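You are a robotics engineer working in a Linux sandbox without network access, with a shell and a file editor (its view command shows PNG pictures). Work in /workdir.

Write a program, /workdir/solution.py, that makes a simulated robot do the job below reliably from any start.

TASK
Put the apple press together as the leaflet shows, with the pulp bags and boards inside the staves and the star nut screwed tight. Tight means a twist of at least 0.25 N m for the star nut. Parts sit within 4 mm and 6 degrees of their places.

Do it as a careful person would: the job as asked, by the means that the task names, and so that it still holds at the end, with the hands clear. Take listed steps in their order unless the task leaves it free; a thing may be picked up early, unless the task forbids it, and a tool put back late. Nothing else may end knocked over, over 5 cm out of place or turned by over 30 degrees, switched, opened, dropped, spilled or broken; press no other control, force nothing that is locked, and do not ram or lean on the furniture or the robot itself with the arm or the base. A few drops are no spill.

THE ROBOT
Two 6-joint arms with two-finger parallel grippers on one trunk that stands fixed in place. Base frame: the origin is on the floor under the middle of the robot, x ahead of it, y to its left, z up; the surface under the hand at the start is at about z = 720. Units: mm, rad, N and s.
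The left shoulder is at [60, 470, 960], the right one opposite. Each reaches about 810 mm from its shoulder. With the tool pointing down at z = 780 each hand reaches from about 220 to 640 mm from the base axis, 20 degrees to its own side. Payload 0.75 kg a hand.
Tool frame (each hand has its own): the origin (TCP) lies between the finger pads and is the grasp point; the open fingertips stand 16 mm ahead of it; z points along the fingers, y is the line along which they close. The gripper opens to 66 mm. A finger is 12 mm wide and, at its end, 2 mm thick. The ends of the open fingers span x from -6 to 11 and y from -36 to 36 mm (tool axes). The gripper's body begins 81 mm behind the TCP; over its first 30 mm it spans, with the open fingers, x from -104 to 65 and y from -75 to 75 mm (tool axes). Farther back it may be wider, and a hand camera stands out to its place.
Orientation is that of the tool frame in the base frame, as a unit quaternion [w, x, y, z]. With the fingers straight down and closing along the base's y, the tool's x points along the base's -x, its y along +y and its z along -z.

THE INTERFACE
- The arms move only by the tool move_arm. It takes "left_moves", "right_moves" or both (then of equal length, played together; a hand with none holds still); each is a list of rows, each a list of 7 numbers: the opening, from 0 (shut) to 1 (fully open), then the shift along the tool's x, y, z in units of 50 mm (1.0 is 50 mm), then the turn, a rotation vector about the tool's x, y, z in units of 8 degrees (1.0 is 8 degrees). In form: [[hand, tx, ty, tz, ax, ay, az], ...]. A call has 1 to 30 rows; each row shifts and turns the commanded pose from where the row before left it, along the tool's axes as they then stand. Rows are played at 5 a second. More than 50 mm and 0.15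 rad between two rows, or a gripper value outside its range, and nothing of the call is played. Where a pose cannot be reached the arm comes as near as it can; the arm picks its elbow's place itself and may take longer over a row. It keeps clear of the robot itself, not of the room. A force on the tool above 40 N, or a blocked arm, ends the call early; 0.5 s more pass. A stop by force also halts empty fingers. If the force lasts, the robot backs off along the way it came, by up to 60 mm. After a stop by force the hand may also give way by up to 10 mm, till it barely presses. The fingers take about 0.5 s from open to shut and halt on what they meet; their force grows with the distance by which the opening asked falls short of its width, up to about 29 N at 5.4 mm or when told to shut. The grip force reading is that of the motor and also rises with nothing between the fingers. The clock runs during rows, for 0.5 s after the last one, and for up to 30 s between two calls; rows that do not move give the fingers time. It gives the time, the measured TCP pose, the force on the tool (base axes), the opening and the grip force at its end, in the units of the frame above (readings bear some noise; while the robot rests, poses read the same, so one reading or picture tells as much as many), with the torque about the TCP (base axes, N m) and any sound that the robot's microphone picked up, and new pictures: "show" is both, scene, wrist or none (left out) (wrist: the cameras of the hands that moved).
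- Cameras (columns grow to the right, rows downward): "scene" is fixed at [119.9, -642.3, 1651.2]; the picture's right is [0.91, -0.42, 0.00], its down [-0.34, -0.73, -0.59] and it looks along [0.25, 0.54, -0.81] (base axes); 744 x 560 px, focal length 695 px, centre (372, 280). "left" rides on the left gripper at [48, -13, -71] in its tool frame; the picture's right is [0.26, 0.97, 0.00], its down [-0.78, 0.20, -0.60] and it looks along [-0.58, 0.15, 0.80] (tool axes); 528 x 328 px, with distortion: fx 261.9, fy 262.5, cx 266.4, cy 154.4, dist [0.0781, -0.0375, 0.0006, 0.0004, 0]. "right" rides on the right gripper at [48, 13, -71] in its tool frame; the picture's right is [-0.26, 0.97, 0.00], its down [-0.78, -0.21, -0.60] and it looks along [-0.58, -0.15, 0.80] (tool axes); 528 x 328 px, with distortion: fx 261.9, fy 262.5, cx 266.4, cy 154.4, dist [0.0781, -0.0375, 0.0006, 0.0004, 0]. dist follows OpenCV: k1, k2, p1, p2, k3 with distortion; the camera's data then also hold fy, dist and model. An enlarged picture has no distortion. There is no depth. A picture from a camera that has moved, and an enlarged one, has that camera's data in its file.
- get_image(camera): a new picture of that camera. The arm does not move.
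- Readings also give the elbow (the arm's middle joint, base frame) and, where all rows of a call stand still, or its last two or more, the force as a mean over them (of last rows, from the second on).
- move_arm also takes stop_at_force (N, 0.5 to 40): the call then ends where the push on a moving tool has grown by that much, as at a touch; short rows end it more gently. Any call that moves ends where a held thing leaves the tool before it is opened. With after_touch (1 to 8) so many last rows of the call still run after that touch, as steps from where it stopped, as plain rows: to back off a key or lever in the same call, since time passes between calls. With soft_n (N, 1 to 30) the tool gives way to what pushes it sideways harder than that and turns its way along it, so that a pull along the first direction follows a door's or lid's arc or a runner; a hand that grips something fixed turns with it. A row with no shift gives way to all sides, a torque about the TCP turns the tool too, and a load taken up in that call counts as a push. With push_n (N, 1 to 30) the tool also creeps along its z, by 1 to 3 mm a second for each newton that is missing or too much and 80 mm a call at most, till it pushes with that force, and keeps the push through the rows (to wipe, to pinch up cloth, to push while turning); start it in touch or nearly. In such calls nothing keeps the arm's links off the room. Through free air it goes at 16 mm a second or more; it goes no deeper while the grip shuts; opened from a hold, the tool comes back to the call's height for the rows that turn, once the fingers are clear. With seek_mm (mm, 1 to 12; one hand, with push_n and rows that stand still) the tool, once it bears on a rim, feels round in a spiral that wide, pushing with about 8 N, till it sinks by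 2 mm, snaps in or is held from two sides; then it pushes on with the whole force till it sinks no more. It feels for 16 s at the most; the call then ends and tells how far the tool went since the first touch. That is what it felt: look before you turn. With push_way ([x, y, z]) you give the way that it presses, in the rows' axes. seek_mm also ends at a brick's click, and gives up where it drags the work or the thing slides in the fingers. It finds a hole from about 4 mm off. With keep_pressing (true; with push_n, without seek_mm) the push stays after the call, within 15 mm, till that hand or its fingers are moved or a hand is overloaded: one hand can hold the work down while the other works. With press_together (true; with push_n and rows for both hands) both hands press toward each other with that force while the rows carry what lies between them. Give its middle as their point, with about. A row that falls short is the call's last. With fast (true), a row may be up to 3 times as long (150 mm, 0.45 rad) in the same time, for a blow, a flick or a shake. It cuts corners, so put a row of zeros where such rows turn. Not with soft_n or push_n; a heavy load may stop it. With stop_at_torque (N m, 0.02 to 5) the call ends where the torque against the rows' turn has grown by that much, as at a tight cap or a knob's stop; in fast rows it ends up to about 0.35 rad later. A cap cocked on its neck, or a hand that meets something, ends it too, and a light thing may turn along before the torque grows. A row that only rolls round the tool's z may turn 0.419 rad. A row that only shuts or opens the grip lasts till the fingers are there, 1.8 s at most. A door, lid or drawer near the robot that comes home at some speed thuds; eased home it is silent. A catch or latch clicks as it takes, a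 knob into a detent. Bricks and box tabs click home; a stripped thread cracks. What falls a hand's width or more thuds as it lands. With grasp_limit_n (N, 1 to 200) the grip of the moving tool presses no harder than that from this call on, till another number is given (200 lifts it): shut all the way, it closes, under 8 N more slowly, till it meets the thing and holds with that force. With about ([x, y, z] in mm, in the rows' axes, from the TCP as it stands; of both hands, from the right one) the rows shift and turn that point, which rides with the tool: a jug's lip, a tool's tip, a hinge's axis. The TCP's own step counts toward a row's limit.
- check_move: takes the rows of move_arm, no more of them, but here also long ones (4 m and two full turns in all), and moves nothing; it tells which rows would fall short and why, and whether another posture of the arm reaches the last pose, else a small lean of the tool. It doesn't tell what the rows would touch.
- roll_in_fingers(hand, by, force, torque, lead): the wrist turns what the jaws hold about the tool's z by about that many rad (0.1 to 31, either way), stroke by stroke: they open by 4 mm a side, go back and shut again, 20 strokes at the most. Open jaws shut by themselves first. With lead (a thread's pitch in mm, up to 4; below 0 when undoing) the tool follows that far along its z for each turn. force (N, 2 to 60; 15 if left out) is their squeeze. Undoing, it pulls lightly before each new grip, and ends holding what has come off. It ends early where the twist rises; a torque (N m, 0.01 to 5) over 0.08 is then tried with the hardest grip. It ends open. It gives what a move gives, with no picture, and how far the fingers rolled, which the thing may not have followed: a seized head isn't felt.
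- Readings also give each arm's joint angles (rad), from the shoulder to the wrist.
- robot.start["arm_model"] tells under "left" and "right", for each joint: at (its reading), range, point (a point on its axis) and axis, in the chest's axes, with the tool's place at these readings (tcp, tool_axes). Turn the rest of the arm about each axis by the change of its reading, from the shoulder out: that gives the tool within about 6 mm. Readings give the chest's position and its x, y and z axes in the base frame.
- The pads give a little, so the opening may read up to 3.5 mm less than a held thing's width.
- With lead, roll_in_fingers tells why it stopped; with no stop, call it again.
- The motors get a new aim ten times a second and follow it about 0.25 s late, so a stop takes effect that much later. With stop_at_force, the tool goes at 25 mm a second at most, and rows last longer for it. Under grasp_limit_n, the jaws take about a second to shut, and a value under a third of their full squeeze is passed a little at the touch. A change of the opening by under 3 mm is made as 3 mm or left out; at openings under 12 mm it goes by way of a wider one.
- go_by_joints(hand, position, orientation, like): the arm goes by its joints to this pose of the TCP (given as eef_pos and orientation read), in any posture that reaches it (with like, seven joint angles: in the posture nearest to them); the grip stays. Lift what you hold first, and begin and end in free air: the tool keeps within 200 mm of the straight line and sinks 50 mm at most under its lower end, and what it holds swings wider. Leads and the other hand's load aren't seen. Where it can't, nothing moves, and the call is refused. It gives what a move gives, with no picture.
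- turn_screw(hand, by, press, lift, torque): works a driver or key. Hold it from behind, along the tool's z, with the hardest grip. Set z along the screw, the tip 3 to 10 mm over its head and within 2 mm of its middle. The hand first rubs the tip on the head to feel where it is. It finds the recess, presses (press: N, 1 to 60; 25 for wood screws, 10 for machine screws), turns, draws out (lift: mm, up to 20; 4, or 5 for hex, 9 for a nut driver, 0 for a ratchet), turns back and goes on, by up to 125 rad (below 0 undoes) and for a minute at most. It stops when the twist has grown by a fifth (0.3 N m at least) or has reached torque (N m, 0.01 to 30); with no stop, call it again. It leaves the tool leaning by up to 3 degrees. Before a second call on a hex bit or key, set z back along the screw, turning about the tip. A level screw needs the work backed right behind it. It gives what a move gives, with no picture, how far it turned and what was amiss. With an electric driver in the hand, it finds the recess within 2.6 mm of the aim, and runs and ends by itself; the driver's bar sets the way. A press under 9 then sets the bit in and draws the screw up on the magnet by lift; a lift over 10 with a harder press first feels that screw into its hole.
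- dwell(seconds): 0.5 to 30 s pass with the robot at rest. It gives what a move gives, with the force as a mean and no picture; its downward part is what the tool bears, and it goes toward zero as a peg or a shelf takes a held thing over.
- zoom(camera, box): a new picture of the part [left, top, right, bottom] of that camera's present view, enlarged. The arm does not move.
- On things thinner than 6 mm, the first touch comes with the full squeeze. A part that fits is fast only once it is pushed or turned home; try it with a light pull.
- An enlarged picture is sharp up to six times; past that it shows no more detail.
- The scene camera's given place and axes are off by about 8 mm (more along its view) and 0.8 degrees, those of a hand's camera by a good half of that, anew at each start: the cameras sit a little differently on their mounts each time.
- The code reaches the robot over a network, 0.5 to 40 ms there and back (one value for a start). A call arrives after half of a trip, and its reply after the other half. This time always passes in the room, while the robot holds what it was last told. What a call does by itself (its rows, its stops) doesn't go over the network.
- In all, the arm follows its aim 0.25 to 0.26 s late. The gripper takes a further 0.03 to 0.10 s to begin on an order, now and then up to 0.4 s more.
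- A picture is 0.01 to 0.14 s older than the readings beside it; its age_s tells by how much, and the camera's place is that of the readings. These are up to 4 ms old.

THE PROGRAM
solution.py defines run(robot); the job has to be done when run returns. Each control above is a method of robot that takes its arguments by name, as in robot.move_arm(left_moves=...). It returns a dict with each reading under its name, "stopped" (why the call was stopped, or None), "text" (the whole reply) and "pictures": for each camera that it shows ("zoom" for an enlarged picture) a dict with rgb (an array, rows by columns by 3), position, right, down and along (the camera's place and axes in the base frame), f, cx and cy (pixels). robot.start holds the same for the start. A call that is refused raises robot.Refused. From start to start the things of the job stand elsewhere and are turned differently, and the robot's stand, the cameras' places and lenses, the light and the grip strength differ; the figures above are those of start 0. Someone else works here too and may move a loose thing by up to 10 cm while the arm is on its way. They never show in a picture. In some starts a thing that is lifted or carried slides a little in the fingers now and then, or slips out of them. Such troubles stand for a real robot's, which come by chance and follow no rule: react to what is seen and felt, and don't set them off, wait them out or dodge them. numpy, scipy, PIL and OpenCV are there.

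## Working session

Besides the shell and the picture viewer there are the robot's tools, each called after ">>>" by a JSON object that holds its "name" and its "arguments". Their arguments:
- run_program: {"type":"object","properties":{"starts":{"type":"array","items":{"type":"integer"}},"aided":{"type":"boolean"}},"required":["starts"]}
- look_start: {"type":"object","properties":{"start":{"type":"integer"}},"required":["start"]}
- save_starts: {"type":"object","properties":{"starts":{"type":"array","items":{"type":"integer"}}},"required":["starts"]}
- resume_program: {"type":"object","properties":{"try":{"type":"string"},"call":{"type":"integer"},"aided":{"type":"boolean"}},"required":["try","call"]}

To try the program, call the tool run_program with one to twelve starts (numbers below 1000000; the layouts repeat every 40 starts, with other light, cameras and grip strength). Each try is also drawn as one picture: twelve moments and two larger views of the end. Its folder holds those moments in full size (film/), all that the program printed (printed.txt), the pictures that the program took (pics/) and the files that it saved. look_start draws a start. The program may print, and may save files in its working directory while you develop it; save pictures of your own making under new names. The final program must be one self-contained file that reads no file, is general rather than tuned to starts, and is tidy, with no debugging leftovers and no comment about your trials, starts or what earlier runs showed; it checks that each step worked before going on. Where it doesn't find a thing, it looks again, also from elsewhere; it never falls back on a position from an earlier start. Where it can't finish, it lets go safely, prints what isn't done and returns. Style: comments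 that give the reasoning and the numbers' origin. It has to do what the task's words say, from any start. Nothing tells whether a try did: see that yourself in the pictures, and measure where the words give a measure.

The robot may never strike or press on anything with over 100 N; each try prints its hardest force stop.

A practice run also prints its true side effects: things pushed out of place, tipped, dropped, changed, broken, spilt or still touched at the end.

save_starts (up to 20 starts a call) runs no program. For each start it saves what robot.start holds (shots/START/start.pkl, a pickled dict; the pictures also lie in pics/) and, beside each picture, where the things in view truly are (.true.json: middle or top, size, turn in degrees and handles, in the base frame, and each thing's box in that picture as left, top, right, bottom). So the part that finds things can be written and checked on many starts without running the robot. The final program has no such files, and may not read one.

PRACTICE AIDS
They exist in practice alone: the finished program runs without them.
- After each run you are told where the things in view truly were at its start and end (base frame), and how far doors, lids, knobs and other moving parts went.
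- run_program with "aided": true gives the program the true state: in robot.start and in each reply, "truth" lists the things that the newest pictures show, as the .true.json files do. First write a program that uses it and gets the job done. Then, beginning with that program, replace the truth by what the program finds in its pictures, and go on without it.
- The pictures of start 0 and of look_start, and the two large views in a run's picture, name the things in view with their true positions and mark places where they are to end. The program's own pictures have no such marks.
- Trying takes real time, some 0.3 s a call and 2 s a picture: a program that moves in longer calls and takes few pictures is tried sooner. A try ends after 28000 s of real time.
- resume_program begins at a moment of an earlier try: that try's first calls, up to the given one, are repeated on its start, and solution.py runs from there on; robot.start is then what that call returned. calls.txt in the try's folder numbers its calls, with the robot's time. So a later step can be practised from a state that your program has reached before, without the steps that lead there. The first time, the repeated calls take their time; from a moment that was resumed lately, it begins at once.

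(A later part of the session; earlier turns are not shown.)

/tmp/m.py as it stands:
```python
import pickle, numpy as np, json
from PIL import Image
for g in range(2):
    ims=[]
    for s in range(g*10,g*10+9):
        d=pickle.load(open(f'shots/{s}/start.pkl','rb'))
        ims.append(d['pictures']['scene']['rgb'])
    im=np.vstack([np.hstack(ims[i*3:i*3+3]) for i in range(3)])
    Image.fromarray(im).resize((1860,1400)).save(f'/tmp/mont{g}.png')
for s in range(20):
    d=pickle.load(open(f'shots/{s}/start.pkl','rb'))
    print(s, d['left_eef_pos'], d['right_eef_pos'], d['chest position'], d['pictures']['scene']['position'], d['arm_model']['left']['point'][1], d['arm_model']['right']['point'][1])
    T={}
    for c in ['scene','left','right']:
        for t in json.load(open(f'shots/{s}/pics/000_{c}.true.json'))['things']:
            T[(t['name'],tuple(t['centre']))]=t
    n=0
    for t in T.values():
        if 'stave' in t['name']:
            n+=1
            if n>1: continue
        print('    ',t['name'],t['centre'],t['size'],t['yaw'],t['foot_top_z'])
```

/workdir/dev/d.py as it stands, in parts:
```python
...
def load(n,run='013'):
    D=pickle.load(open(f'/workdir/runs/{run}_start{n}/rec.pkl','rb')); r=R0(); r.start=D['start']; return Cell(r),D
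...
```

```bash
cd /workdir && cat src/p72_survey.py
```

```text
# ------------------------------------------------------------------ survey

WORK_AREA = np.array([170, 780, -680, 600])     # x from, to, y from, to: the table as far as an arm reaches
TILE = 10.0             # the table is mapped in squares of this size
TILES = np.stack(np.meshgrid(np.arange(*WORK_AREA[:2], TILE), np.arange(*WORK_AREA[2:], TILE), TABLE, indexing="ij"), 3)
# Round the rim and on the spindle's top; a camera that has these in view sees the whole pan.
PAN_POINTS = np.r_[ring(circle(92, 16), 46), [[0, 0, SPINDLE_TOP]]]
SPOUT_POINTS = np.array([[0, -99, 30], [0, -104, 28], [0, -109, 24]])
PAN_DOUBT = spread((25, 25, 0.3), (0.03, 0.03, 5))      # it stands flat on the table
LIKE_ENOUGH = 0.33      # close up, parts come to a likeness of 0.45 to 0.8, and grain and shadows to under 0.25


def samples(thing, T=None):
    """Some points all over a thing's surface, a little outside it; of the pan, those that parts do not cover."""
    if thing.kind is PAN:
        return apply(thing.T, PAN_POINTS)
    mesh = thing.kind.mesh
    some = slice(None, None, len(mesh.points) // 40 + 1)
    return apply(thing.T if T is None else T, mesh.points[some] + 0.5 * mesh.outward[some])


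class Survey(Cell):
    """Finding the pan, calibrating on it, and finding everything else."""

    def __init__(self, robot):
        super().__init__(robot)
        self.pan = None
        self.bare = np.zeros(TILES.shape[:2])       # above 0 where the table was seen with nothing on it
        self.probe = Thing(self.belief, PAN, np.eye(4), spread(1, 1))      # stands in for candidates

    def nearest_arm(self, point):
        return min(self.arms, key=lambda arm: np.linalg.norm(point - shoulder(arm.sign)))

    def weigh(self, kind, T, doubt, pictures):
        """Fit a candidate: its likeness and its pose."""
        self.probe.kind = kind
        self.probe.put(T, doubt)
        fit = Fit(self.probe, pictures, self.bodies())
        return fit.likeness, fit.T

    # The pan is the landmark for everything else.

    def find_pan(self):
        for arm in sorted(self.arms, key=lambda a: abs(a.tool[1, 3])):
            self.go(arm, HOME)
        for x, y in ((430, -30), (430, -30), (400, -220), (400, 160), (560, -30)):
            arm = self.arms[y < 0] if abs(y) > 100 else self.arms[self.random.integers(2)]
            q = self.viewpoint(arm, np.array([[x, y, TABLE + 40]]), (380, 430), (62, 88))
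            if q is not None:
                self.go(arm, q)
                pictures = [self.picture(arm.camera)]
                weighed = [self.weigh(PAN, T, spread((6, 6, 0.3), (0.03, 0.03, 8)), pictures)
                           for T in search(PAN, pictures, WORK_AREA, TABLE, 5)]
                value, T = max(weighed, key=lambda w: w[0], default=(0, None))
                if value > LIKE_ENOUGH:
                    self.pan = self.add(PAN, shift(*T[:2, 3], TABLE) @ turn(Z, heading(T)), PAN_DOUBT)
                    return
        raise Stuck("the pan was not found")

    def calibrate(self):
        """Show the pan to each hand's camera from all sorts of postures."""
        views = []
        for arm in sorted(self.arms, key=lambda a: -effort(a.q, HOME)):
            been = [arm.q]

            def sameness(_, q):
                distance = np.min([np.linalg.norm((q - b) * [2, 2, 2, 1, 1.5, 0.7], axis=1) for b in been], 0)
                return -2.5 * np.minimum(distance, 1.8)

            for elevation in ((65, 88), (50, 70), (30, 50), (55, 80), (30, 50), (40, 60)):
                points = samples(self.pan)
                q = self.viewpoint(arm, points, (240, 380), elevation, sameness, 0.75)
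                if q is not None:
                    self.go(arm, q)
                    been.append(q)
                    views.append((self.picture(arm.camera, points, 35), [a.reading for a in self.arms]))
                    self.sight_pan([views[-1][0]])
            self.go(arm, HOME)
        # The first fits began degrees off, where errors do not add up linearly.  So all are done again.
        now = [a.reading for a in self.arms]
        for owner in self.arms + [a.camera for a in self.arms]:
            self.belief.restart(owner.block, np.diag(owner.doubt ** 2))
        self.pan.put(self.pan.T, PAN_DOUBT)
        good = []
        for picture, readings in views + [(None, now)]:
            for arm, reading in zip(self.arms, readings):
                arm.arrive(reading)
            if picture and self.sight_pan([picture]):
                good.append(picture.freeze())
        if any(sum(p.camera is a.camera for p in good) < 3 for a in self.arms):
            raise Stuck("the arms could not be calibrated on the pan")
        self.find_spout(good)

    def sight_pan(self, pictures):
        """Correct cameras and arms by the pan, where these pictures show enough of it."""
        fit = self.fit(self.pan, pictures)
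        good = fit.amount > 40 and fit.likeness > 0.3 and fit.surprise < 9
        if good:
            fit.accept()
        return good

    def find_spout(self, pictures):
        """Turn the pan's frame by whole pockets till its -y is where something red sticks out from the rim."""
        ways = [self.pan.T @ turn(Z, rad(30 * k)) for k in range(12)]
        red = []
        for T in ways:
            points = apply(T, SPOUT_POINTS)
            red.append(np.mean([0] + [v for p in pictures
                                      for v in p.colour_of(points, "red")[self.outside_pan(p, points)]]))
        order = np.argsort(red)
        if red[order[-1]] < red[order[-2]] + 0.15:
            raise Stuck("the pan's spout was not made out")
        self.pan.relabel(turn(Z, rad(30 * order[-1])))

    def outside_pan(self, picture, points):
        """Which points a picture shows against something else than the pan."""
        eye = picture.T[:3, 3]
        beyond = points + (points - eye) * ((points[:, 2] - TABLE - 10) / (eye[2] - points[:, 2]))[:, None]
        return unhidden(picture, beyond, self.bodies())

    # The loose things.

    def cover(self, region, times):
        """Wide pictures, frozen, that show each place in a region so many times."""
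        places = np.stack(np.meshgrid(np.arange(*region[:2], 45.0), np.arange(*region[2:], 45.0), TABLE + 25),
                          -1).reshape(-1, 3)
        places = places[np.linalg.norm(places - self.pan.middle, axis=1) > 110]
        lacking, pictures, eyes = np.full(len(places), float(times)), [], [np.zeros(3)]
        near = np.linalg.norm(places[:, None] - places, axis=2) < 130

        def sameness(T, _):
            return -np.minimum(np.min([np.linalg.norm(T[:, :3, 3] - e, axis=1) for e in eyes], 0), 150) / 100

        for arm in sorted(self.arms, key=lambda a: -effort(a.q, HOME)):
            mine = np.array([self.nearest_arm(p) is arm for p in places])
            for _ in range(3 * times):
                worst = np.argmax(near @ (lacking * mine))
                if near[worst] @ (lacking * mine) < 5:
                    break
                some = near[worst] & (lacking > 0)
                q = self.viewpoint(arm, places[some], (300, 420), (48, 85), sameness, 0.7)
                if q is None:
                    lacking[some] *= 0.4
                    continue
                self.go(arm, q)
                pictures.append(self.picture(arm.camera))
                self.sight_pan(pictures[-1:])
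                eyes.append(pictures[-1].freeze().T[:3, 3])
                seen = unhidden(pictures[-1], places, self.bodies()) & (np.linalg.norm(places - eyes[-1], axis=1) < 540)
                lacking = np.maximum(lacking - seen, 0)
        return pictures

    def candidates(self, kind, pictures, region, count, level=(TABLE + BOARD_TOP) / 2):
        """Places in frozen pictures where a thing of this kind may be, as (likeness, pose), the surest first."""
        weighed = []
        for T in search(kind, pictures, region, level, count):
            middle = apply(T, kind.mesh.middle)
            near = [p for p in pictures if unhidden(p, middle[None], self.bodies())[0]]
            near = sorted(near, key=lambda p: np.linalg.norm(p.T[:3, 3] - middle) / p.f)[:4]
            if near and (kind in (RACK, MAT, LEAFLET) or self.over_table(middle)):
                doubt = spread((6, 6, 0.5), (0.1, 0.1, 2)) if kind in (RACK, MAT, LEAFLET) else spread(4, 4)
                value, T = self.weigh(kind, T, doubt, near)
                weighed.append((value * (0.7 if len(near) == 1 else 1), T))
        return sorted(weighed, key=lambda w: -w[0])

    def vacant(self, kind, T):
        """Whether a thing could be at T without lying in another."""
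        others = Placed([s for t in self.things if t.kind not in (MAT, TRAY) for s in t.solids()])
        return Placed([(s, T) for s in kind.solids]).gap(others, 0) > -5

    def confirm(self, things):
        """Look closely at each thing from two directions.  Those that prove not to be there are returned."""
        ways = {t: [-Z] for t in things}        # from which it has been looked at
        good = {t: [] for t in things}          # the pictures that show it
        false = []

        def novelty(thing, eyes):
            way = (eyes - thing.middle) / np.linalg.norm(eyes - thing.middle, axis=-1, keepdims=True)
            return np.min([np.linalg.norm(way - old, axis=-1) for old in ways[thing]], 0)

        def note(thing, way, picture):
            ways[thing].append(way)
            good[thing] += [picture.freeze()] if picture else []
            if len(good[thing]) == 2:
                self.ground(thing, good.pop(thing))
            elif len(ways[thing]) - len(good[thing]) > 2:
                false.append(thing)
                del good[thing]

        while good:
            target = min(good, key=lambda t: min(np.linalg.norm(t.middle - a.tool[:3, 3]) for a in self.arms))
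            arm, q = self.nearest_arm(target.middle), None
            for share, far in ((0.9, 320), (0.6, 450)):
                q = q if q is not None else self.viewpoint(
                    arm, samples(target), (190, far), (35, 85),
                    lambda T, _: -4 * np.minimum(novelty(target, T[:, :3, 3]), 0.6), share, but=[target])
            if q is None:
                note(target, Z, None)
                continue
            self.go(arm, q)
            eye = arm.camera.T[:3, 3]
            for thing in list(good):
                bodies = self.bodies(but=[thing]) + self.robot_solids()
                if thing is target or (novelty(thing, eye) > 0.4 and np.linalg.norm(eye - thing.middle) < 400 and
                                       self.in_sight(arm.camera.T, arm.camera, samples(thing), bodies) > 0.9):
                    picture = self.picture(arm.camera, samples(thing), 22)
                    fit = self.fit(thing, [picture])
                    if thing.kind is HOOP and fit.likeness > LIKE_ENOUGH:
                        self.find_lugs(thing, fit)
                        fit = self.fit(thing, [picture])
                    note(thing, unit(eye - thing.middle), picture if fit.likeness > LIKE_ENOUGH else None)
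        return false

    def ground(self, thing, pictures):
        """Fit a thing to these pictures: flat on what is under it, unless some other pose fits clearly better.

        Left free, an outline can slip onto a shadow or an inner edge, which makes it some millimetres too low.
        """
        free = self.fit(thing, pictures)
        thing.put(free.T, spread(1.5, 1.5))
        T, (x, y, z) = thing.T, thing.middle
        rest = max((rest for rest, _ in thing.kind.rests), key=lambda rest: T[2, :3] @ rest[2, :3])
        level = BOARD_TOP if self.on_board(thing.middle[None]) else TABLE
        height = level + apply(rest, thing.kind.mesh.middle)[2]
        R = rot(np.cross(T[:3, :3] @ rest[2, :3], Z)) @ T[:3, :3]
        flat = pose((x, y, height), R) @ shift(*-thing.kind.mesh.middle)
        corners = apply(flat, thing.kind.mesh.corners)
        # What sticks into a board when laid flat on the table is in truth propped on that board's edge.
        propped = level == TABLE and self.on_board(corners[corners[:, 2] < BOARD_TOP - 2], 3).any()
        if T[2, :3] @ rest[2, :3] > math.cos(rad(15)) and abs(z - height) < 14 and not propped:
            thing.put(flat, spread((4, 4, 0.3), (0.3, 0.3, 3)))
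            fit = self.fit(thing, pictures)
            if fit.likeness > free.likeness - 0.08:
                thing.put(fit.T, spread((1.2, 1.2, 0.4), (0.4, 0.4, 1)))
            else:
                thing.put(T, spread(1.5, 1.5))

    def on_board(self, points, inset=0):
        """Which of these points lie over one of the work boards, by at least so many mm."""
        over = np.zeros(len(points), bool)
        for board in self.all_of(MAT) + self.all_of(TRAY):
            corners, at = board.kind.solids[0].corners[:, :2], apply(inv(board.T), points)[:, :2]
            over |= ((at > corners.min(0) + inset) & (at < corners.max(0) - inset)).all(1)
        return over

    def find_lugs(self, hoop, fit):
        """The band fits equally well at any turn and outweighs the lugs, so they are sought by themselves."""
        lugs, turns = Mesh(*LUGS), np.radians(np.arange(-90, 90, 2.0))
        support = np.zeros(len(turns))
        for picture, d in zip(fit.pictures, fit.delta.reshape(-1, 7)):
            for k, angle in enumerate(turns):
                o = Outline(picture, lugs, moved(fit.start, d) @ turn(Z, angle), picture.robot_solids)
                edges = picture.edges_at(o.uv, direction_bins(o.normals), 2)
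                red = picture.colour_at(o.within, "red")
                support[k] += o.weights @ (edges + 0.3 * red) / (o.weights.sum() + 10)
        best = turns[np.argmax(support + 0.02 * (turns == 0))]
        if abs(best) > rad(3):
            hoop.relabel(turn(Z, best))
            hoop.loosen(spread(0, (0, 0, 2)))

    def hunt(self, things, pictures, region):
        """Find these things in frozen pictures, and make sure of each.  Returns those that were not found."""
        self.things = [t for t in self.things if t not in things]
        kinds = dict.fromkeys(t.kind for t in things)
        places = {k: [T for value, T in self.candidates(k, pictures, region, 3 + 3 * sum(t.kind is k for t in things))
                      if value > 0.15] for k in kinds}
        missing = list(things)
        for _ in range(4):
            tried = []
            for thing in missing:
                places[thing.kind] = [T for T in places[thing.kind] if self.vacant(thing.kind, T)]
                if places[thing.kind]:
                    thing.put(places[thing.kind].pop(0), spread(4, 4))
                    self.things.append(thing)
                    tried.append(thing)
            if not tried:
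                break
            false = self.confirm(tried)
            self.things = [t for t in self.things if t not in false]
            missing = [t for t in missing if t not in self.things]
        return missing

    def find_leaflet(self):
        """It stands behind the pan, higher than anything else."""
        x, y = self.pan.T[:2, 3]
        pictures = []
        for arm in self.arms * 2:
            q = self.viewpoint(arm, np.array([[x + 250, y, TABLE + 110]]), (430, 600), (25, 55),
                               lambda T, _: -3 * T[:, 0, 2])
            if q is not None:
                self.go(arm, q)
                pictures.append(self.picture(arm.camera).freeze())
                self.go(arm, HOME)
            if len(pictures) > 1:
                for value, T in self.candidates(LEAFLET, pictures, (x + 150, x + 480, y - 300, y + 300), 4, TABLE)[:1]:
                    if value > LIKE_ENOUGH:
                        self.add(LEAFLET, T, spread(2, 1))
                        self.unexplored = UNEXPLORED[:1]
                        return
        raise Stuck("the leaflet was not found")

    def find_boards(self, pictures):
        """The bare work board, and the one with the staves.  Returns whether both are known now."""
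        if not self.all_of(TRAY):
            for value, T in self.candidates(RACK, pictures, WORK_AREA, 4, BOARD_TOP)[:1]:
                if value > 0.25:
                    self.add_rack(T, pictures)
        if self.all_of(TRAY) and not self.all_of(MAT):
            y = self.pan.T[1, 3]
            beyond = (WORK_AREA[2], y) if self.all_of(TRAY)[0].middle[1] > y else (y, WORK_AREA[3])
            for value, T in self.candidates(MAT, pictures, (*WORK_AREA[:2], *beyond), 6, TABLE)[:1]:
                if value > 0.3:
                    self.add(MAT, T, spread(2, 1))
        return bool(self.all_of(MAT))

    def add_rack(self, T, pictures):
        def wooden(T):
            points = apply(T, ring(rectangle(100, 200) + [170, 0], 0))
            return np.mean([0] + [v for p in pictures for v in p.colour_of(points, "beech")[unhidden(p, points)]])

        # Shifted by one socket it would fit nearly as well, so those places are weighed too.
        near = sorted(pictures, key=lambda p: -unhidden(p, apply(T, RACK.mesh.corners)).sum())[:4]
        T = max((self.weigh(RACK, T @ shift(x, y), spread((2, 2, 0.5), (0.1, 0.1, 1)), near)
                 for x, y in ((0, 0), (0, 44), (0, -44), (62, 0), (-62, 0))), key=lambda w: w[0])[1]
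        # Its board goes on for 250 mm on one side of the staves.
        T = max((T, T @ turn(Z, math.pi)), key=wooden)
        self.add(TRAY, T, spread(1, 0.5))
        for socket in SOCKETS:
            self.add(STAVE, T @ socket, spread((1.5, 1.5, 1), (1, 1, 2)))

    def map_table(self, pictures):
        """Its edges differ from start to start, and there are cloths and other things on it."""
        places = TILES.reshape(-1, 3)
        for picture in pictures:
            votes = unhidden(picture, places, self.bodies()) * (picture.colour_of(places, "blue") - 0.5)
            self.bare += votes.reshape(self.bare.shape)

    def over_table(self, point):
        """Whether a point lies within the table's outline.  The floor beyond it has the colour of oak."""
        known = [TILES[ndimage.binary_opening(self.bare > 0, iterations=2)]]
        known += [apply(b.T, b.kind.solids[0].corners) for b in self.all_of(MAT) + self.all_of(TRAY) + [self.pan]]
        outline = cv2.convexHull(np.concatenate(known)[:, :2].astype(np.float32))
        return cv2.pointPolygonTest(outline, tuple(point[:2]), True) > -2 * TILE

    def level_under(self, kind, place, rest):
        """The height at which a thing would lie firmly there, on the bare table or a work board, or else None."""
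        points = apply(rest, kind.mesh.points)
        shadow = np.mgrid[-1:1:7j, -1:1:7j].reshape(2, -1).T * (np.abs(points).max(0)[:2] + 6)
        shadow, feet = apply(place, ring(shadow, 0)), apply(place, points[points[:, 2] < 1])
        tiles = np.round((shadow - TILES[0, 0])[:, :2] / TILE).astype(int)
        bare = np.pad(self.bare, 1)[tuple(np.clip(tiles + 1, 0, np.array(self.bare.shape) + 1).T)] > 0
        if bare.all() and not self.on_board(shadow).any():
            return TABLE
        # It may stick out over a board's edge, as long as it is borne well past its middle in every direction.
        spans = (feet - feet.mean(0))[:, :2] @ circle(1, 12).T
        borne = spans[self.on_board(feet, 4)].max(0, initial=0) > 0.4 * spans.max(0)
        return BOARD_TOP if borne.all() and (bare | self.on_board(shadow, -TILE)).all() else None

    def survey(self):
        self.find_pan()
        self.calibrate()
        self.find_leaflet()
        missing = [Thing(self.belief, kind, np.eye(4), spread(1, 1))
                   for kind in (HOOP, BAG, BAG, BLOCK, NUT, WASHER, BOARD, BOARD)]
        x, y = self.pan.T[:2, 3]
        # The parts are laid out within an arm's length of the pan; failing that, the whole table is searched.
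        for region in (np.clip([x - 220, x + 200, y - 480, y + 440], WORK_AREA[[0, 0, 2, 2]], WORK_AREA[[1, 1, 3, 3]]),
                       WORK_AREA, WORK_AREA):
            pictures = self.cover(region, 3)
            complete = self.find_boards(pictures)
            self.map_table(pictures)
            missing = self.hunt(missing, pictures, WORK_AREA)
            if complete and not missing:
                self.unexplored = []
                return
        lost = [t.kind.name for t in missing] + [k.name for k in (TRAY, MAT) if not self.all_of(k)]
        raise Stuck("not found: " + ", ".join(lost))
```

```bash
cd /workdir && cat dev/harness.py dev/h_job.py dev/t_job.py dev/t_res.py dev/mk.sh dev/d.py dev/rt.py dev/feas3.py dev/lg.sh; ls runs | tail -25
```

```text
# ---- dev harness: call counter, log, overlays, checkpoints
import pickle,time,traceback,os,io,sys
np.set_printoptions(precision=2,suppress=True,linewidth=220)
class Counted:
    def __init__(s,r): s.r=r; s.n=0; s.start=r.start; s.Refused=r.Refused; s.truth=r.start.get('truth'); s.last=r.start
    def __getattr__(s,k):
        f=getattr(s.r,k)
        def g(**kw):
            s.n+=1; r=f(**kw); s.last=r
            if r.get('truth'): s.truth=r['truth']
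            if r.get('stopped'): log('STOP',k,r['stopped'])
            return r
        return g
ROB=None; T0=time.time()
def log(*a):
    with open('log.txt','a') as f: print('%4d %5.0f'%(ROB.n if ROB else 0,(ROB.last.get('t') or 0) if ROB else 0),*['%.2f'%x if isinstance(x,float) else x for x in a],file=f)
def _statics():
    d={k:v for k,v in globals().items() if isinstance(v,(type,Kind,Mesh))}
    for k,v in list(d.items()):
        if isinstance(v,Kind): d[k+'.mesh']=v.mesh
    for k in('UNEXPLORED','FINGERS','PALM','LIMBS'):
        for i,v in enumerate(globals()[k]): d[f'{k}{i}']=v
    for i,v in enumerate([s for st in STEPS for s in st]): d[f'SEAT{i}']=v
    d['robot']=ROB; return d
def checkpoint(obj,tag):
    ids={id(v):k for k,v in _statics().items()}
    class P(pickle.Pickler):
        def persistent_id(s,o): return ids.get(id(o))
    for a in obj.arms: a.reply={k:v for k,v in a.reply.items() if k!='pictures'}
    later,obj.later=getattr(obj,'later',{}),{}
    with open(f'ck_{ROB.n}.pkl','wb') as f: P(f).dump(obj)
    obj.later=later
    log('CHECKPOINT',tag)
def vec(arm,k): return np.array(arm.reply[arm.name+"_"+k])
def restore(path):
    d=_statics()
    class U(pickle.Unpickler):
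        def persistent_load(s,k): return d[k]
    ROB.n=int(path.rsplit('_',1)[1][:-4]); return U(open(path,'rb')).load()
def overlay(p,items):
    im=p.rgb.copy()
    for o,col in items:
        for u in o.uv: cv2.circle(im,tuple(int(round(x*16)) for x in u),12,col,-1,cv2.LINE_AA,4)
    return im
_fit=Cell.fit; FITS=[0]
def _logfit(self,thing,pictures):
    f=_fit(self,thing,pictures); FITS[0]+=1; os.makedirs('dbg',exist_ok=True); d=difference(f.T,thing.T)
    log('  fit',FITS[0],thing.kind.name,''.join(p.camera.name[0] for p in pictures),'like %.2f score %.2f col %.2f n %.0f surp %.1f'%(f.likeness,f.score,f.colour,f.amount,f.surprise),'moved',d[:3],np.degrees(d[3:]))
    for p,o in zip(pictures,f.outlines(f.delta)):
        cv2.imwrite('dbg/%04d_%03d_%s_%s.jpg'%(ROB.n,FITS[0],thing.kind.name.split()[0],p.camera.name[0]),overlay(p,[(o,(0,255,0))])[...,::-1])
    return f
Cell.fit=_logfit
def begin(robot):
    global ROB; ROB=Counted(robot); return ROB
def describe(c):
    for t in c.things:
        if t.kind is not STAVE: log(t.kind.name,centre(t),'z',t.T[2,3],'lean',lean(t.T),'yaw',math.degrees(heading(t.T)))
    for a in c.arms: log(a.name,'off',np.degrees(a.errors[:6]),'base',a.errors[24:],'cast',a.camera.cast)
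def logged(cls,name,fmt):
    f=getattr(cls,name)
    def g(self,*a,**k):
        r=f(self,*a,**k); log(name,*fmt(self,r,*a,**k)); return r
    setattr(cls,name,g)
logged(Survey,'candidates',lambda s,r,kind,*a:(kind.name,' | '.join('%.2f (%.0f,%.0f) l%.0f'%(v,*apply(T,kind.mesh.middle)[:2],lean(T)) for v,T in r[:5])))
logged(Survey,'confirm',lambda s,r,things:([t.kind.name for t in things],'false:',[t.kind.name for t in r]))
_cover=Survey.cover
def _savecover(self,*a):
    r=_cover(self,*a); os.makedirs('dbg',exist_ok=True); log('cover',len(r))
    for i,p in enumerate(r): cv2.imwrite('dbg/%04d_cover%02d.jpg'%(ROB.n,i),p.rgb[...,::-1])
    return r
Survey.cover=_savecover
def centre(t): return t.middle
# ---- dev: logging of the job's steps
def _seatname(s): return '%s%d'%(s.kind.name,round(math.degrees(heading(s.local))/30)%12) if s else 'station'
def rel(th,goal):
    d=difference(th.T,goal); R=goal[:3,:3]; return 'off',R.T@d[:3],np.degrees(R.T@d[3:])
logged(Planner,'order',lambda s,r,kind:[_seatname(x) for x in r])
logged(Planner,'plan',lambda s,r,seat,things,*a:(_seatname(seat),r.arm.name,'held' if r.source.thing.holder else centre(r.source.thing),'->',_seatname(r.target.seat),r.goal[:3,3],'cost',r.cost,'tilt %.0f'%(180-lean(r.grasp)),'w',float(r.width),'way',r.target.way[-1][:3,3]))
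logged(Hands,'take',lambda s,r,t:(r,'width',float(t.arm.width),'of',float(t.width)))
logged(Hands,'arrive',lambda s,r,t:(r,*rel(t.arm.load,t.goal),'grasp off %.1f mm %.1f deg'%apart(inv(t.arm.load.local),t.grasp)))
logged(Hands,'enter',lambda s,r,arm,goal,m:(r,*rel(arm.load,goal),'F',vec(arm,'wrist_force')))
logged(Hands,'deliver',lambda s,r,t,*a:(r,*rel(t.source.thing,t.goal)))
logged(Hands,'sink',lambda s,r,arm,goal,h:(h,*rel(arm.load,goal),'F',vec(arm,'wrist_force')))
_br=Hands.bring
def _logbr(s,arm,T,on,pt,*a):
    m=lambda:T[:3,:3].T@(apply(arm.tool,pt)-apply(T,pt)); b=m(); n=ROB.n; r=_br(s,arm,T,on,pt,*a); log('bring (tool axes)',b,'->',m(),ROB.n-n); return r
Hands.bring=_logbr
def truth_of(c,th):
    r=ROB.get_image(camera='scene'); tr=r.get('truth') or []; key=dict(bag='bag',board='board',stave='stave').get(th.kind.name,th.kind.name)
    T=[t for t in tr if key in t['name']]; pn=[t for t in tr if 'pan' in t['name']]
    if not T or not pn: return None
    P=shift(*pn[0]['centre'][:2],720)@turn(Z,rad(pn[0]['yaw']))@shift(0,11); near=apply(inv(c.pan.T),centre(th)); t=min(T,key=lambda t:np.linalg.norm(apply(inv(P),t['centre'])-near))
    d=apply(inv(P),t['centre'])-near
    return (d,t['yaw']-pn[0]['yaw'],t['tilt']) if np.linalg.norm(d)<25 else None
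_fill=Job.fill
def _logfill(s,seat):
    _fill(s,seat); th=[t for t in s.things if t.seat is seat][0]
    log('FILLED',_seatname(seat),'misfit %.1f mm %.1f deg'%tuple(misfit(th,s.pan.T@seat.local)),*(['truth-belief',truth_of(s,th)] if ROB.truth else [])); checkpoint(s,_seatname(seat))
Job.fill=_logfill
_fa=Job.find_again
def _logfa(s,th): log('LOST',th.kind.name,centre(th),'held' if th.holder else ''); _fa(s,th); log('FOUND',th.kind.name,centre(th),'lean',lean(th.T))
Job.find_again=_logfa
def adopt(c):
    "an old checkpoint becomes a Job"
    c.__class__=Job
    for k,v in dict(later={},sighted={},tight=False,cameras=[c.scene]+[a.camera for a in c.arms]).items(): c.__dict__.setdefault(k,v)
    for t in c.things+[c.probe]: t.__dict__.setdefault('seat',None); t.__dict__.setdefault('carrier',t.__dict__.pop('holder',None))
    c.__dict__.setdefault('turned',0.); c.__dict__.setdefault('friction',[.15])
    for a in c.arms: a.both=c.arms; a.__dict__.setdefault('gripped',0.); a.__dict__.setdefault('command',forward(a.sign,a.aim))
    return c
_lg=Hands.let_go
def _loglg(s,arm,o):
    if not arm.load: log('let go of nothing, width',float(arm.width))
    _lg(s,arm,o)
Hands.let_go=_loglg
def sounds(arm): return [l for l in arm.reply['text'].splitlines() if 'sound' in l.lower() or 'hear' in l.lower()]
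logged(Job,'follow_nut',lambda s,r,nut:(r,'yaw',math.degrees(heading(nut.T)),'lean',lean(nut.T),'pan',s.pan.T[:2,3],math.degrees(heading(s.pan.T))))
logged(Job,'screw',lambda s,r,nut:(r,))
_wi=Hands.wind
def _logwi(s,arm,T,n,a,*p,**k):
    try: _wi(s,arm,T,n,a,*p,**k)
    finally: log('wind %.0f got %.1f'%(math.degrees(a),math.degrees(heading(T@inv(arm.tool)))),'F',vec(arm,'wrist_force'),'T',vec(arm,'wrist_torque'),'w',float(arm.width),sounds(arm))
Hands.wind=_logwi
_cg=Counted.__getattr__
def _cget(s,k):
    f=_cg(s,k)
    def g(**kw):
        r=f(**kw); x=[l for l in r.get('text','').splitlines() if 'sound' in l.lower() or 'heard' in l.lower()]
        if x: log('SOUND',x)
        return r
    return g
Counted.__getattr__=_cget
_ro=Cell.route
def _logro(s,arm,q0,q1,*a):
    g=[Placed(arm.with_load(q)).gap(Placed(s.other(arm).with_load(s.other(arm).q)),40) for q in(q0,q1)]
    if min(g)<25: log('CLOSE to other arm',arm.name,np.array(g))
    return _ro(s,arm,q0,q1,*a)
Cell.route=_logro
_sv=Survey.survey
def _logsv(s): _sv(s); describe(s); checkpoint(s,"surveyed")
Survey.survey=_logsv
def finish(c,work):
    for step in (work,c.withdraw):
        try: step()
        except Exception: log(traceback.format_exc()); print('FAILED',traceback.format_exc().splitlines()[-1])
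    print('calls',ROB.n,'real',round(time.time()-T0),'cpu',round(time.process_time()),'undone:',c.undone())
def run(robot):
    c=Job(begin(robot)); finish(c,c.work)
# resume: the checkpoint is chosen by matching the robot's readings
import glob
def pick(robot,pattern):
    for f in sorted(glob.glob(pattern),reverse=True):
        c=restore(f)
        if all(np.abs(a.reading-read_joints(robot.start,a.name)).max()<.01 for a in c.arms): log('restored',f); return adopt(c)
    c=adopt(restore(sorted(glob.glob(pattern))[-1])); log('readings differ')
    for a in c.arms: a.take(robot.start); a.anchor()
    return c
def run(robot):
    r=begin(robot); c=pick(robot,CK)
    try:
        for kind in dict.fromkeys(step[0].kind for step in STEPS[:UPTO]): c.put_in(kind)
    except Exception: log(traceback.format_exc()); print('FAILED',traceback.format_exc().splitlines()[-1])
    print('calls',r.n,'real',round(time.time()-T0),'cpu',round(time.process_time()),'seated',sum(t.seat is not None for t in c.things))
#!/bin/bash
# dev/mk.sh 'checkpoint glob' UPTO [tail]
echo "CK='/workdir/runs/$1'; UPTO=$2" > /tmp/ck.py
cd /workdir && python dev/build.py dev/harness.py dev/h_job.py /tmp/ck.py dev/t_res.py $3
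import glob,pickle,time,sys
for f in sorted(glob.glob('/workdir/src/p*.py')): exec(compile(open(f).read(),f,'exec'))
from PIL import Image
np.set_printoptions(precision=2,suppress=True,linewidth=200)
def show(ims,cols=2,out='/tmp/v.png'):
    h=max(i.shape[0] for i in ims); w=max(i.shape[1] for i in ims); M=np.zeros((h*((len(ims)+cols-1)//cols),w*cols,3),np.uint8)
    for k,i in enumerate(ims): M[k//cols*h:k//cols*h+i.shape[0],k%cols*w:k%cols*w+i.shape[1]]=i
    Image.fromarray(M).save(out)
def draw(p,items,scale=1,col=(0,255,0),im=None,occl=True):
    if im is None: im=cv2.resize(p.rgb,None,fx=scale,fy=scale,interpolation=cv2.INTER_AREA if scale<1 else cv2.INTER_CUBIC)
    for k,(m,T) in enumerate(items):
        for u in Outline(p,m,T,(items[:k]+items[k+1:]+p.robot_solids) if occl else []).uv:
            cv2.circle(im,tuple(int(round(x*16)) for x in (u+.5)*scale-.5),10,col,-1,cv2.LINE_AA,4)
    return im
def label(im,t): cv2.putText(im,str(t),(4,16),0,.5,(0,0,0),3); cv2.putText(im,str(t),(4,16),0,.5,(255,255,255),1); return im
class R0: pass
def load(n,run='013'):
    D=pickle.load(open(f'/workdir/runs/{run}_start{n}/rec.pkl','rb')); r=R0(); r.start=D['start']; return Cell(r),D
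def goto(c,d):
    for a,q,w in zip(c.arms,d['q'],d['w']): a.arrive(q); a.width=w
    return Picture(dict(scene=c.scene,left=c.arms[0].camera,right=c.arms[1].camera)[d['cam']],d['data'],c.robot_solids())
def truepan(D): tp=[t for t in D['truth'] if 'pan' in t['name']][0]; return shift(*tp['centre'][:2],720)@turn(Z,rad(tp['yaw']))@shift(0,11)
STARTS=[0,1,2,4,6,7,13,15,17]
def truerack(D):
    S=[t for t in D['truth'] if 'stave' in t['name']]; c=np.array([t['centre'][:2] for t in S]); return shift(*(c.min(0)+c.max(0))/2,729)@turn(Z,rad(S[0]['yaw']+90))
def calibrated(n):
    c,D=load(n); P=truepan(D); K=truerack(D)
    pan=c.add(PAN,P,spread((.4,.4,.3),(.03,.03,.4))); rack=c.add(RACK,K,spread((1,1,.3),(.03,.03,.5)))
    for it in range(2):
        pics=[]
        for d in D['rec']:
            p=goto(c,d); p.tag=d['tag']
            for th in (pan,rack)[:it+1]:
                f=c.fit(th,[p])
                if f.score>0.4 and f.amount>40: f.accept()
            pics.append(p.freeze())
        if it==0:
            for o in c.arms+[a.camera for a in c.arms]+[c.scene]: c.belief.restart(o.block,np.diag(o.doubt**2))
            pan.put(P,spread((.4,.4,.3),(.03,.03,.4)))
    for p in pics: p.maps={}
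    return c,D,pics
import json
def shot_truth(n):
    allt={}
    for cam in('scene','left','right'):
        for t in json.load(open(f'/workdir/shots/{n}/pics/000_{cam}.true.json'))['things']: allt[(t['name'],tuple(t['centre']))]=t
    return dict(truth=list(allt.values()))
def blank(n):
    r=R0(); r.start=pickle.load(open(f'/workdir/shots/{n}/start.pkl','rb')); c=Cell(r); c.unexplored=[]; return c
def closeups():
    A=pickle.load(open('/workdir/runs/009_start0/cal.pkl','rb')); r=R0(); r.start=A['start']; c=Cell(r); P=shift(453,-40,720)@turn(Z,rad(-90)); out={}
    def go(d):
        for a in c.arms: a.arrive(read_joints(d['read'],a.name)); a.width=d['read'][a.name+'_width']
        return Picture(c.arms[d['side']=='right'].camera,d['pic'],c.robot_solids())
    pan=c.add(PAN,P,spread((.4,.4,.3),(.03,.03,.4)))
    for it in range(2):
        for d in A['D']:
            if d['what']=='pan':
                f=c.fit(pan,[go(d)])
                if f.score>.4: f.accept()
        if it==0:
            for o in c.arms+[a.camera for a in c.arms]: c.belief.restart(o.block,np.diag(o.doubt**2))
    for d in A['D']: out.setdefault(d['what'],[]).append(go(d).freeze())
    return c,out
def loadck(path):
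    exec(open('/workdir/dev/harness.py').read().split('def overlay')[0],globals())
    global ROB
    ROB=R0(); return restore(path)
def centre(t): return t.middle
# python dev/rt.py RUN/ck KIND : plan all remaining seats of a kind offline and try the routes
exec(open('/workdir/dev/d.py').read())
c=loadck('/workdir/runs/'+sys.argv[1]); kind=globals()[sys.argv[2]]
for a in c.arms: a.arrive(HOME.copy())
c.later=c.order(kind)
for seat in list(c.later):
    del c.later[seat]; things=c.loose(kind); det=DETOUR
    for k in range(5):
        t0=time.time(); tr=c.plan(seat,things,det); tp=time.time()-t0; th=tr.source.thing; a=tr.arm
        q0=a.joints_for(tr.source.way[-1]@th.T@tr.grasp); q1=a.joints_for(tr.target.way[-1]@tr.goal@tr.grasp)
        qa=a.joints_for(th.T@tr.grasp@shift(z=-BACK)); a.width=tr.width+2*tr.source.room
        t0=time.time(); r0=[c.route(a,HOME,qa) for _ in range(3)]
        th.carrier=a; th.local=inv(tr.grasp); a.load=th; a.width=tr.width
        r=[c.route(a,q0,q1) for _ in range(3)]; a.load=None; th.carrier=None; th.local=tr.goal
        print(a.name,'seat' if tr.target.seat else 'station',tr.goal[:3,3],'cost %.1f plan %.1fs'%(tr.cost,tp),[w and len(w) for w in r0],[w and len(w) for w in r],'%.1fs'%((time.time()-t0)/3),flush=True)
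        things=[th]; det*=3
        if tr.target.seat: th.seat=seat; break
# feasibility of all seats for the known pans (+ extra mm farther out)
exec(open('/workdir/dev/d.py').read())
import json
extra=float(sys.argv[1]); only=[int(a) for a in sys.argv[2:]]
c=loadck('/workdir/runs/043_start18/ck_101.pkl'); c.later={}
for a in c.arms: a.errors[:]=0; a.cached=None
pan=c.pan; leaf=c.all_of(LEAFLET)[0]; L=leaf.local.copy(); P0=pan.T.copy()
pans={}
for n in range(20):
    tp=[t for t in json.load(open(f'/workdir/shots/{n}/pics/000_scene.true.json'))['things'] if 'pan' in t['name']]
    if tp: pans[n]=shift(*tp[0]['centre'][:2],720)@turn(Z,rad(tp[0]['yaw']))@shift(0,11)
far=lambda T:min(np.linalg.norm((T[:3,3]-shoulder(s))[:2]) for s in(1,-1))
for n in sorted(pans,key=lambda n:-far(pans[n])):
    if only and n not in only: continue
    pan.local=shift(extra)@pans[n]; leaf.local=shift(*(pan.T-P0)[:2,3])@L; c.things=[pan,leaf]; out=[]
    for kind in dict.fromkeys(st[0].kind for st in STEPS):
        r=[]
        for seat,B in c.order(kind).items():
            p=copy.copy(c.probe); p.kind,p.local,p.seat=kind,pan.T@seat.local,seat
            r.append(Transfer(c.arms,[(Held(p,GRASPS[kind]),b) for b in B]).cost); c.things.append(p)
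        out.append(kind.name[:3]+' '+' '.join('%.1f'%v for v in (sorted(r)[-3:])))
    print(n,pan.T[:2,3].round(),'%.0f'%math.degrees(heading(pan.T)),'d%.0f'%far(pan.T),' | '.join(out),flush=True)
#!/bin/bash
# dev/lg.sh RUN FROM TO [all]
awk -v a=$2 -v b=$3 '$1+0>=a && $1+0<=b && $1 ~ /^[0-9]+$/' /workdir/runs/$1/log.txt | { if [ -z "$4" ]; then grep -vE "  fit|bring|sink|CHECKP"; else cat; fi; } | sed -E 's/ +/ /g; s/\[ /[/g; s/^ ([0-9]+) [0-9]+ /\1 /' | cut -c1-190
043_start14
043_start17
043_start18
043_start2
043_start3
043_start4
043_start5
043_start9
044_start7
045_start7
046_start7
047_start7
048_start7
049_start7
050_start7
051_start7
052_start7
053_start7
054_start7
055_start7
056_start7
057_start7
058_start7
059_start7
060_start6
```

```bash
cd /workdir && grep -E "LOST|FOUND" runs/039_*/log.txt runs/04[0-3]_*/log.txt | sed -E 's/ +/ /g; s#runs/##; s#/log.txt##' | cut -c1-120; python - <<'E'
import json
for n in range(20):
    allt={}
    for cam in('scene','left','right'):
        for t in json.load(open(f'/workdir/shots/{n}/pics/000_{cam}.true.json'))['things']: allt[(t['name'],tuple(t['centre']))]=t
    print(n,[(t['name'][:9],[round(v) for v in t['centre']],t['yaw'],t['tilt']) for t in allt.values() if 'bag' in t['name']])
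E
```

```text
039_start10: 929 0 LOST nut [434.11 -39.06 902.92] 
039_start10: def _logfa(s,th): log('LOST',th.kind.name,centre(th),'held' if th.holder else ''); _fa(s,th); log('FOUND',t
039_start11: 925 1156 LOST washer [ 349.45 -445.13 776.95] held
039_start11: 945 0 FOUND washer [ 348.12 -444.72 734.93] lean 0.24
039_start12: 202 293 LOST board [ 576.54 -348.81 770.06] held
039_start12: 220 0 FOUND board [ 575.44 -349.46 736.72] lean 0.65
039_start12: 225 0 LOST board [ 575.44 -349.46 736.72] 
039_start12: 229 0 FOUND board [ 575.31 -349.51 736.82] lean 0.48
039_start12: 233 0 LOST board [ 575.31 -349.51 736.82] 
039_start12: 237 0 FOUND board [ 574.99 -349.36 736.94] lean 0.40
039_start13: 839 1003 LOST block [ 347.11 -304.46 765.33] held
039_start13: 855 0 FOUND block [ 340.84 -304.75 742.8 ] lean 0.21
039_start5: 145 215 LOST bag [ 243.49 -198.76 844.14] held
039_start5: def _logfa(s,th): log('LOST',th.kind.name,centre(th),'held' if th.holder else ''); _fa(s,th); log('FOUND',th
039_start8: 181 0 LOST bag [ 290.1 -184.48 761.44] 
039_start8: def _logfa(s,th): log('LOST',th.kind.name,centre(th),'held' if th.holder else ''); _fa(s,th); log('FOUND',th
043_start12:1095 1373 LOST hoop [455.75 318.08 837.37] held
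043_start12:1115 0 FOUND hoop [483.47 334.75 746.42] lean 4.48
043_start3: 640 802 LOST stave [395.22 307.23 815.69] held
043_start3: 704 0 FOUND stave [242.06 419.19 731.01] lean 90.08
043_start9: 235 338 LOST board [ 631.41 -248.36 766.23] held
043_start9: 251 0 FOUND board [ 635.95 -236.92 727.97] lean 0.08
0 [('pulp bag', [328, -243, 771], -90.0, 0)]
1 [('pulp bag', [349, -199, 771], -55.0, 0)]
2 [('pulp bag', [278, -143, 771], -90.0, 0)]
3 [('pulp bag', [326, -146, 771], 52.0, 0)]
4 [('pulp bag', [328, -345, 771], -90.0, 0)]
5 [('pulp bag', [229, -237, 771], -173.0, 0)]
6 [('pulp bag', [475, -147, 771], -92.0, 0)]
7 [('pulp bag', [351, -83, 771], 0.0, 0), ('pulp bag', [367, -427, 741], 18.0, 90)]
8 [('pulp bag', [355, -226, 771], 33.0, 0)]
9 [('pulp bag', [328, -93, 771], -90.0, 0)]
10 [('pulp bag', [261, -277, 771], 117.0, 0)]
11 [('pulp bag', [284, -397, 771], -91.0, 0)]
12 [('pulp bag', [363, -345, 771], -145.0, 0)]
13 [('pulp bag', [264, -398, 771], -96.0, 0)]
14 [('pulp bag', [317, -210, 771], -33.0, 0)]
15 [('pulp bag', [264, -113, 742], -4.0, 90)]
16 [('pulp bag', [255, -231, 771], -98.0, 0)]
17 [('pulp bag', [256, -89, 771], 6.0, 0)]
18 [('pulp bag', [423, -216, 771], 50.0, 0)]
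19 [('pulp bag', [309, -335, 771], 0.0, 0)]
```

```bash
cd /workdir; cat dev/m.py | head -60
```

```text
# usage: python dev/m.py START  -> runs solution.py on the mock in /tmp/mock
import sys,os,shutil; n=int(sys.argv[1]); wd=f'/tmp/mock{n}'; shutil.rmtree(wd,ignore_errors=True); os.makedirs(wd); os.chdir(wd)
exec(compile(open('/workdir/solution.py').read(),'/workdir/solution.py','exec')); exec(open('/workdir/dev/mock.py').read())
COL.update(beech=(190,150,108),cream=(215,195,160))
K={k.name:k for k in list(globals().values()) if isinstance(k,Kind)}; lay=[]
for k,T in pickle.load(open(f'/workdir/dev/lay/{n}.pkl','rb')): lay.append((K[k],T))
P=[T for k,T in lay if k is PAN][0]; R=[T for k,T in lay if k is TRAY][0]
lay+=[(Kind('pan','red',[],[box(-4,4,-112,-92,22,32)]),P),(Kind('mat','beech',[],[box(-60,250,-135,135,-9,0)]),R)]
run(Mock(n,lay))
```

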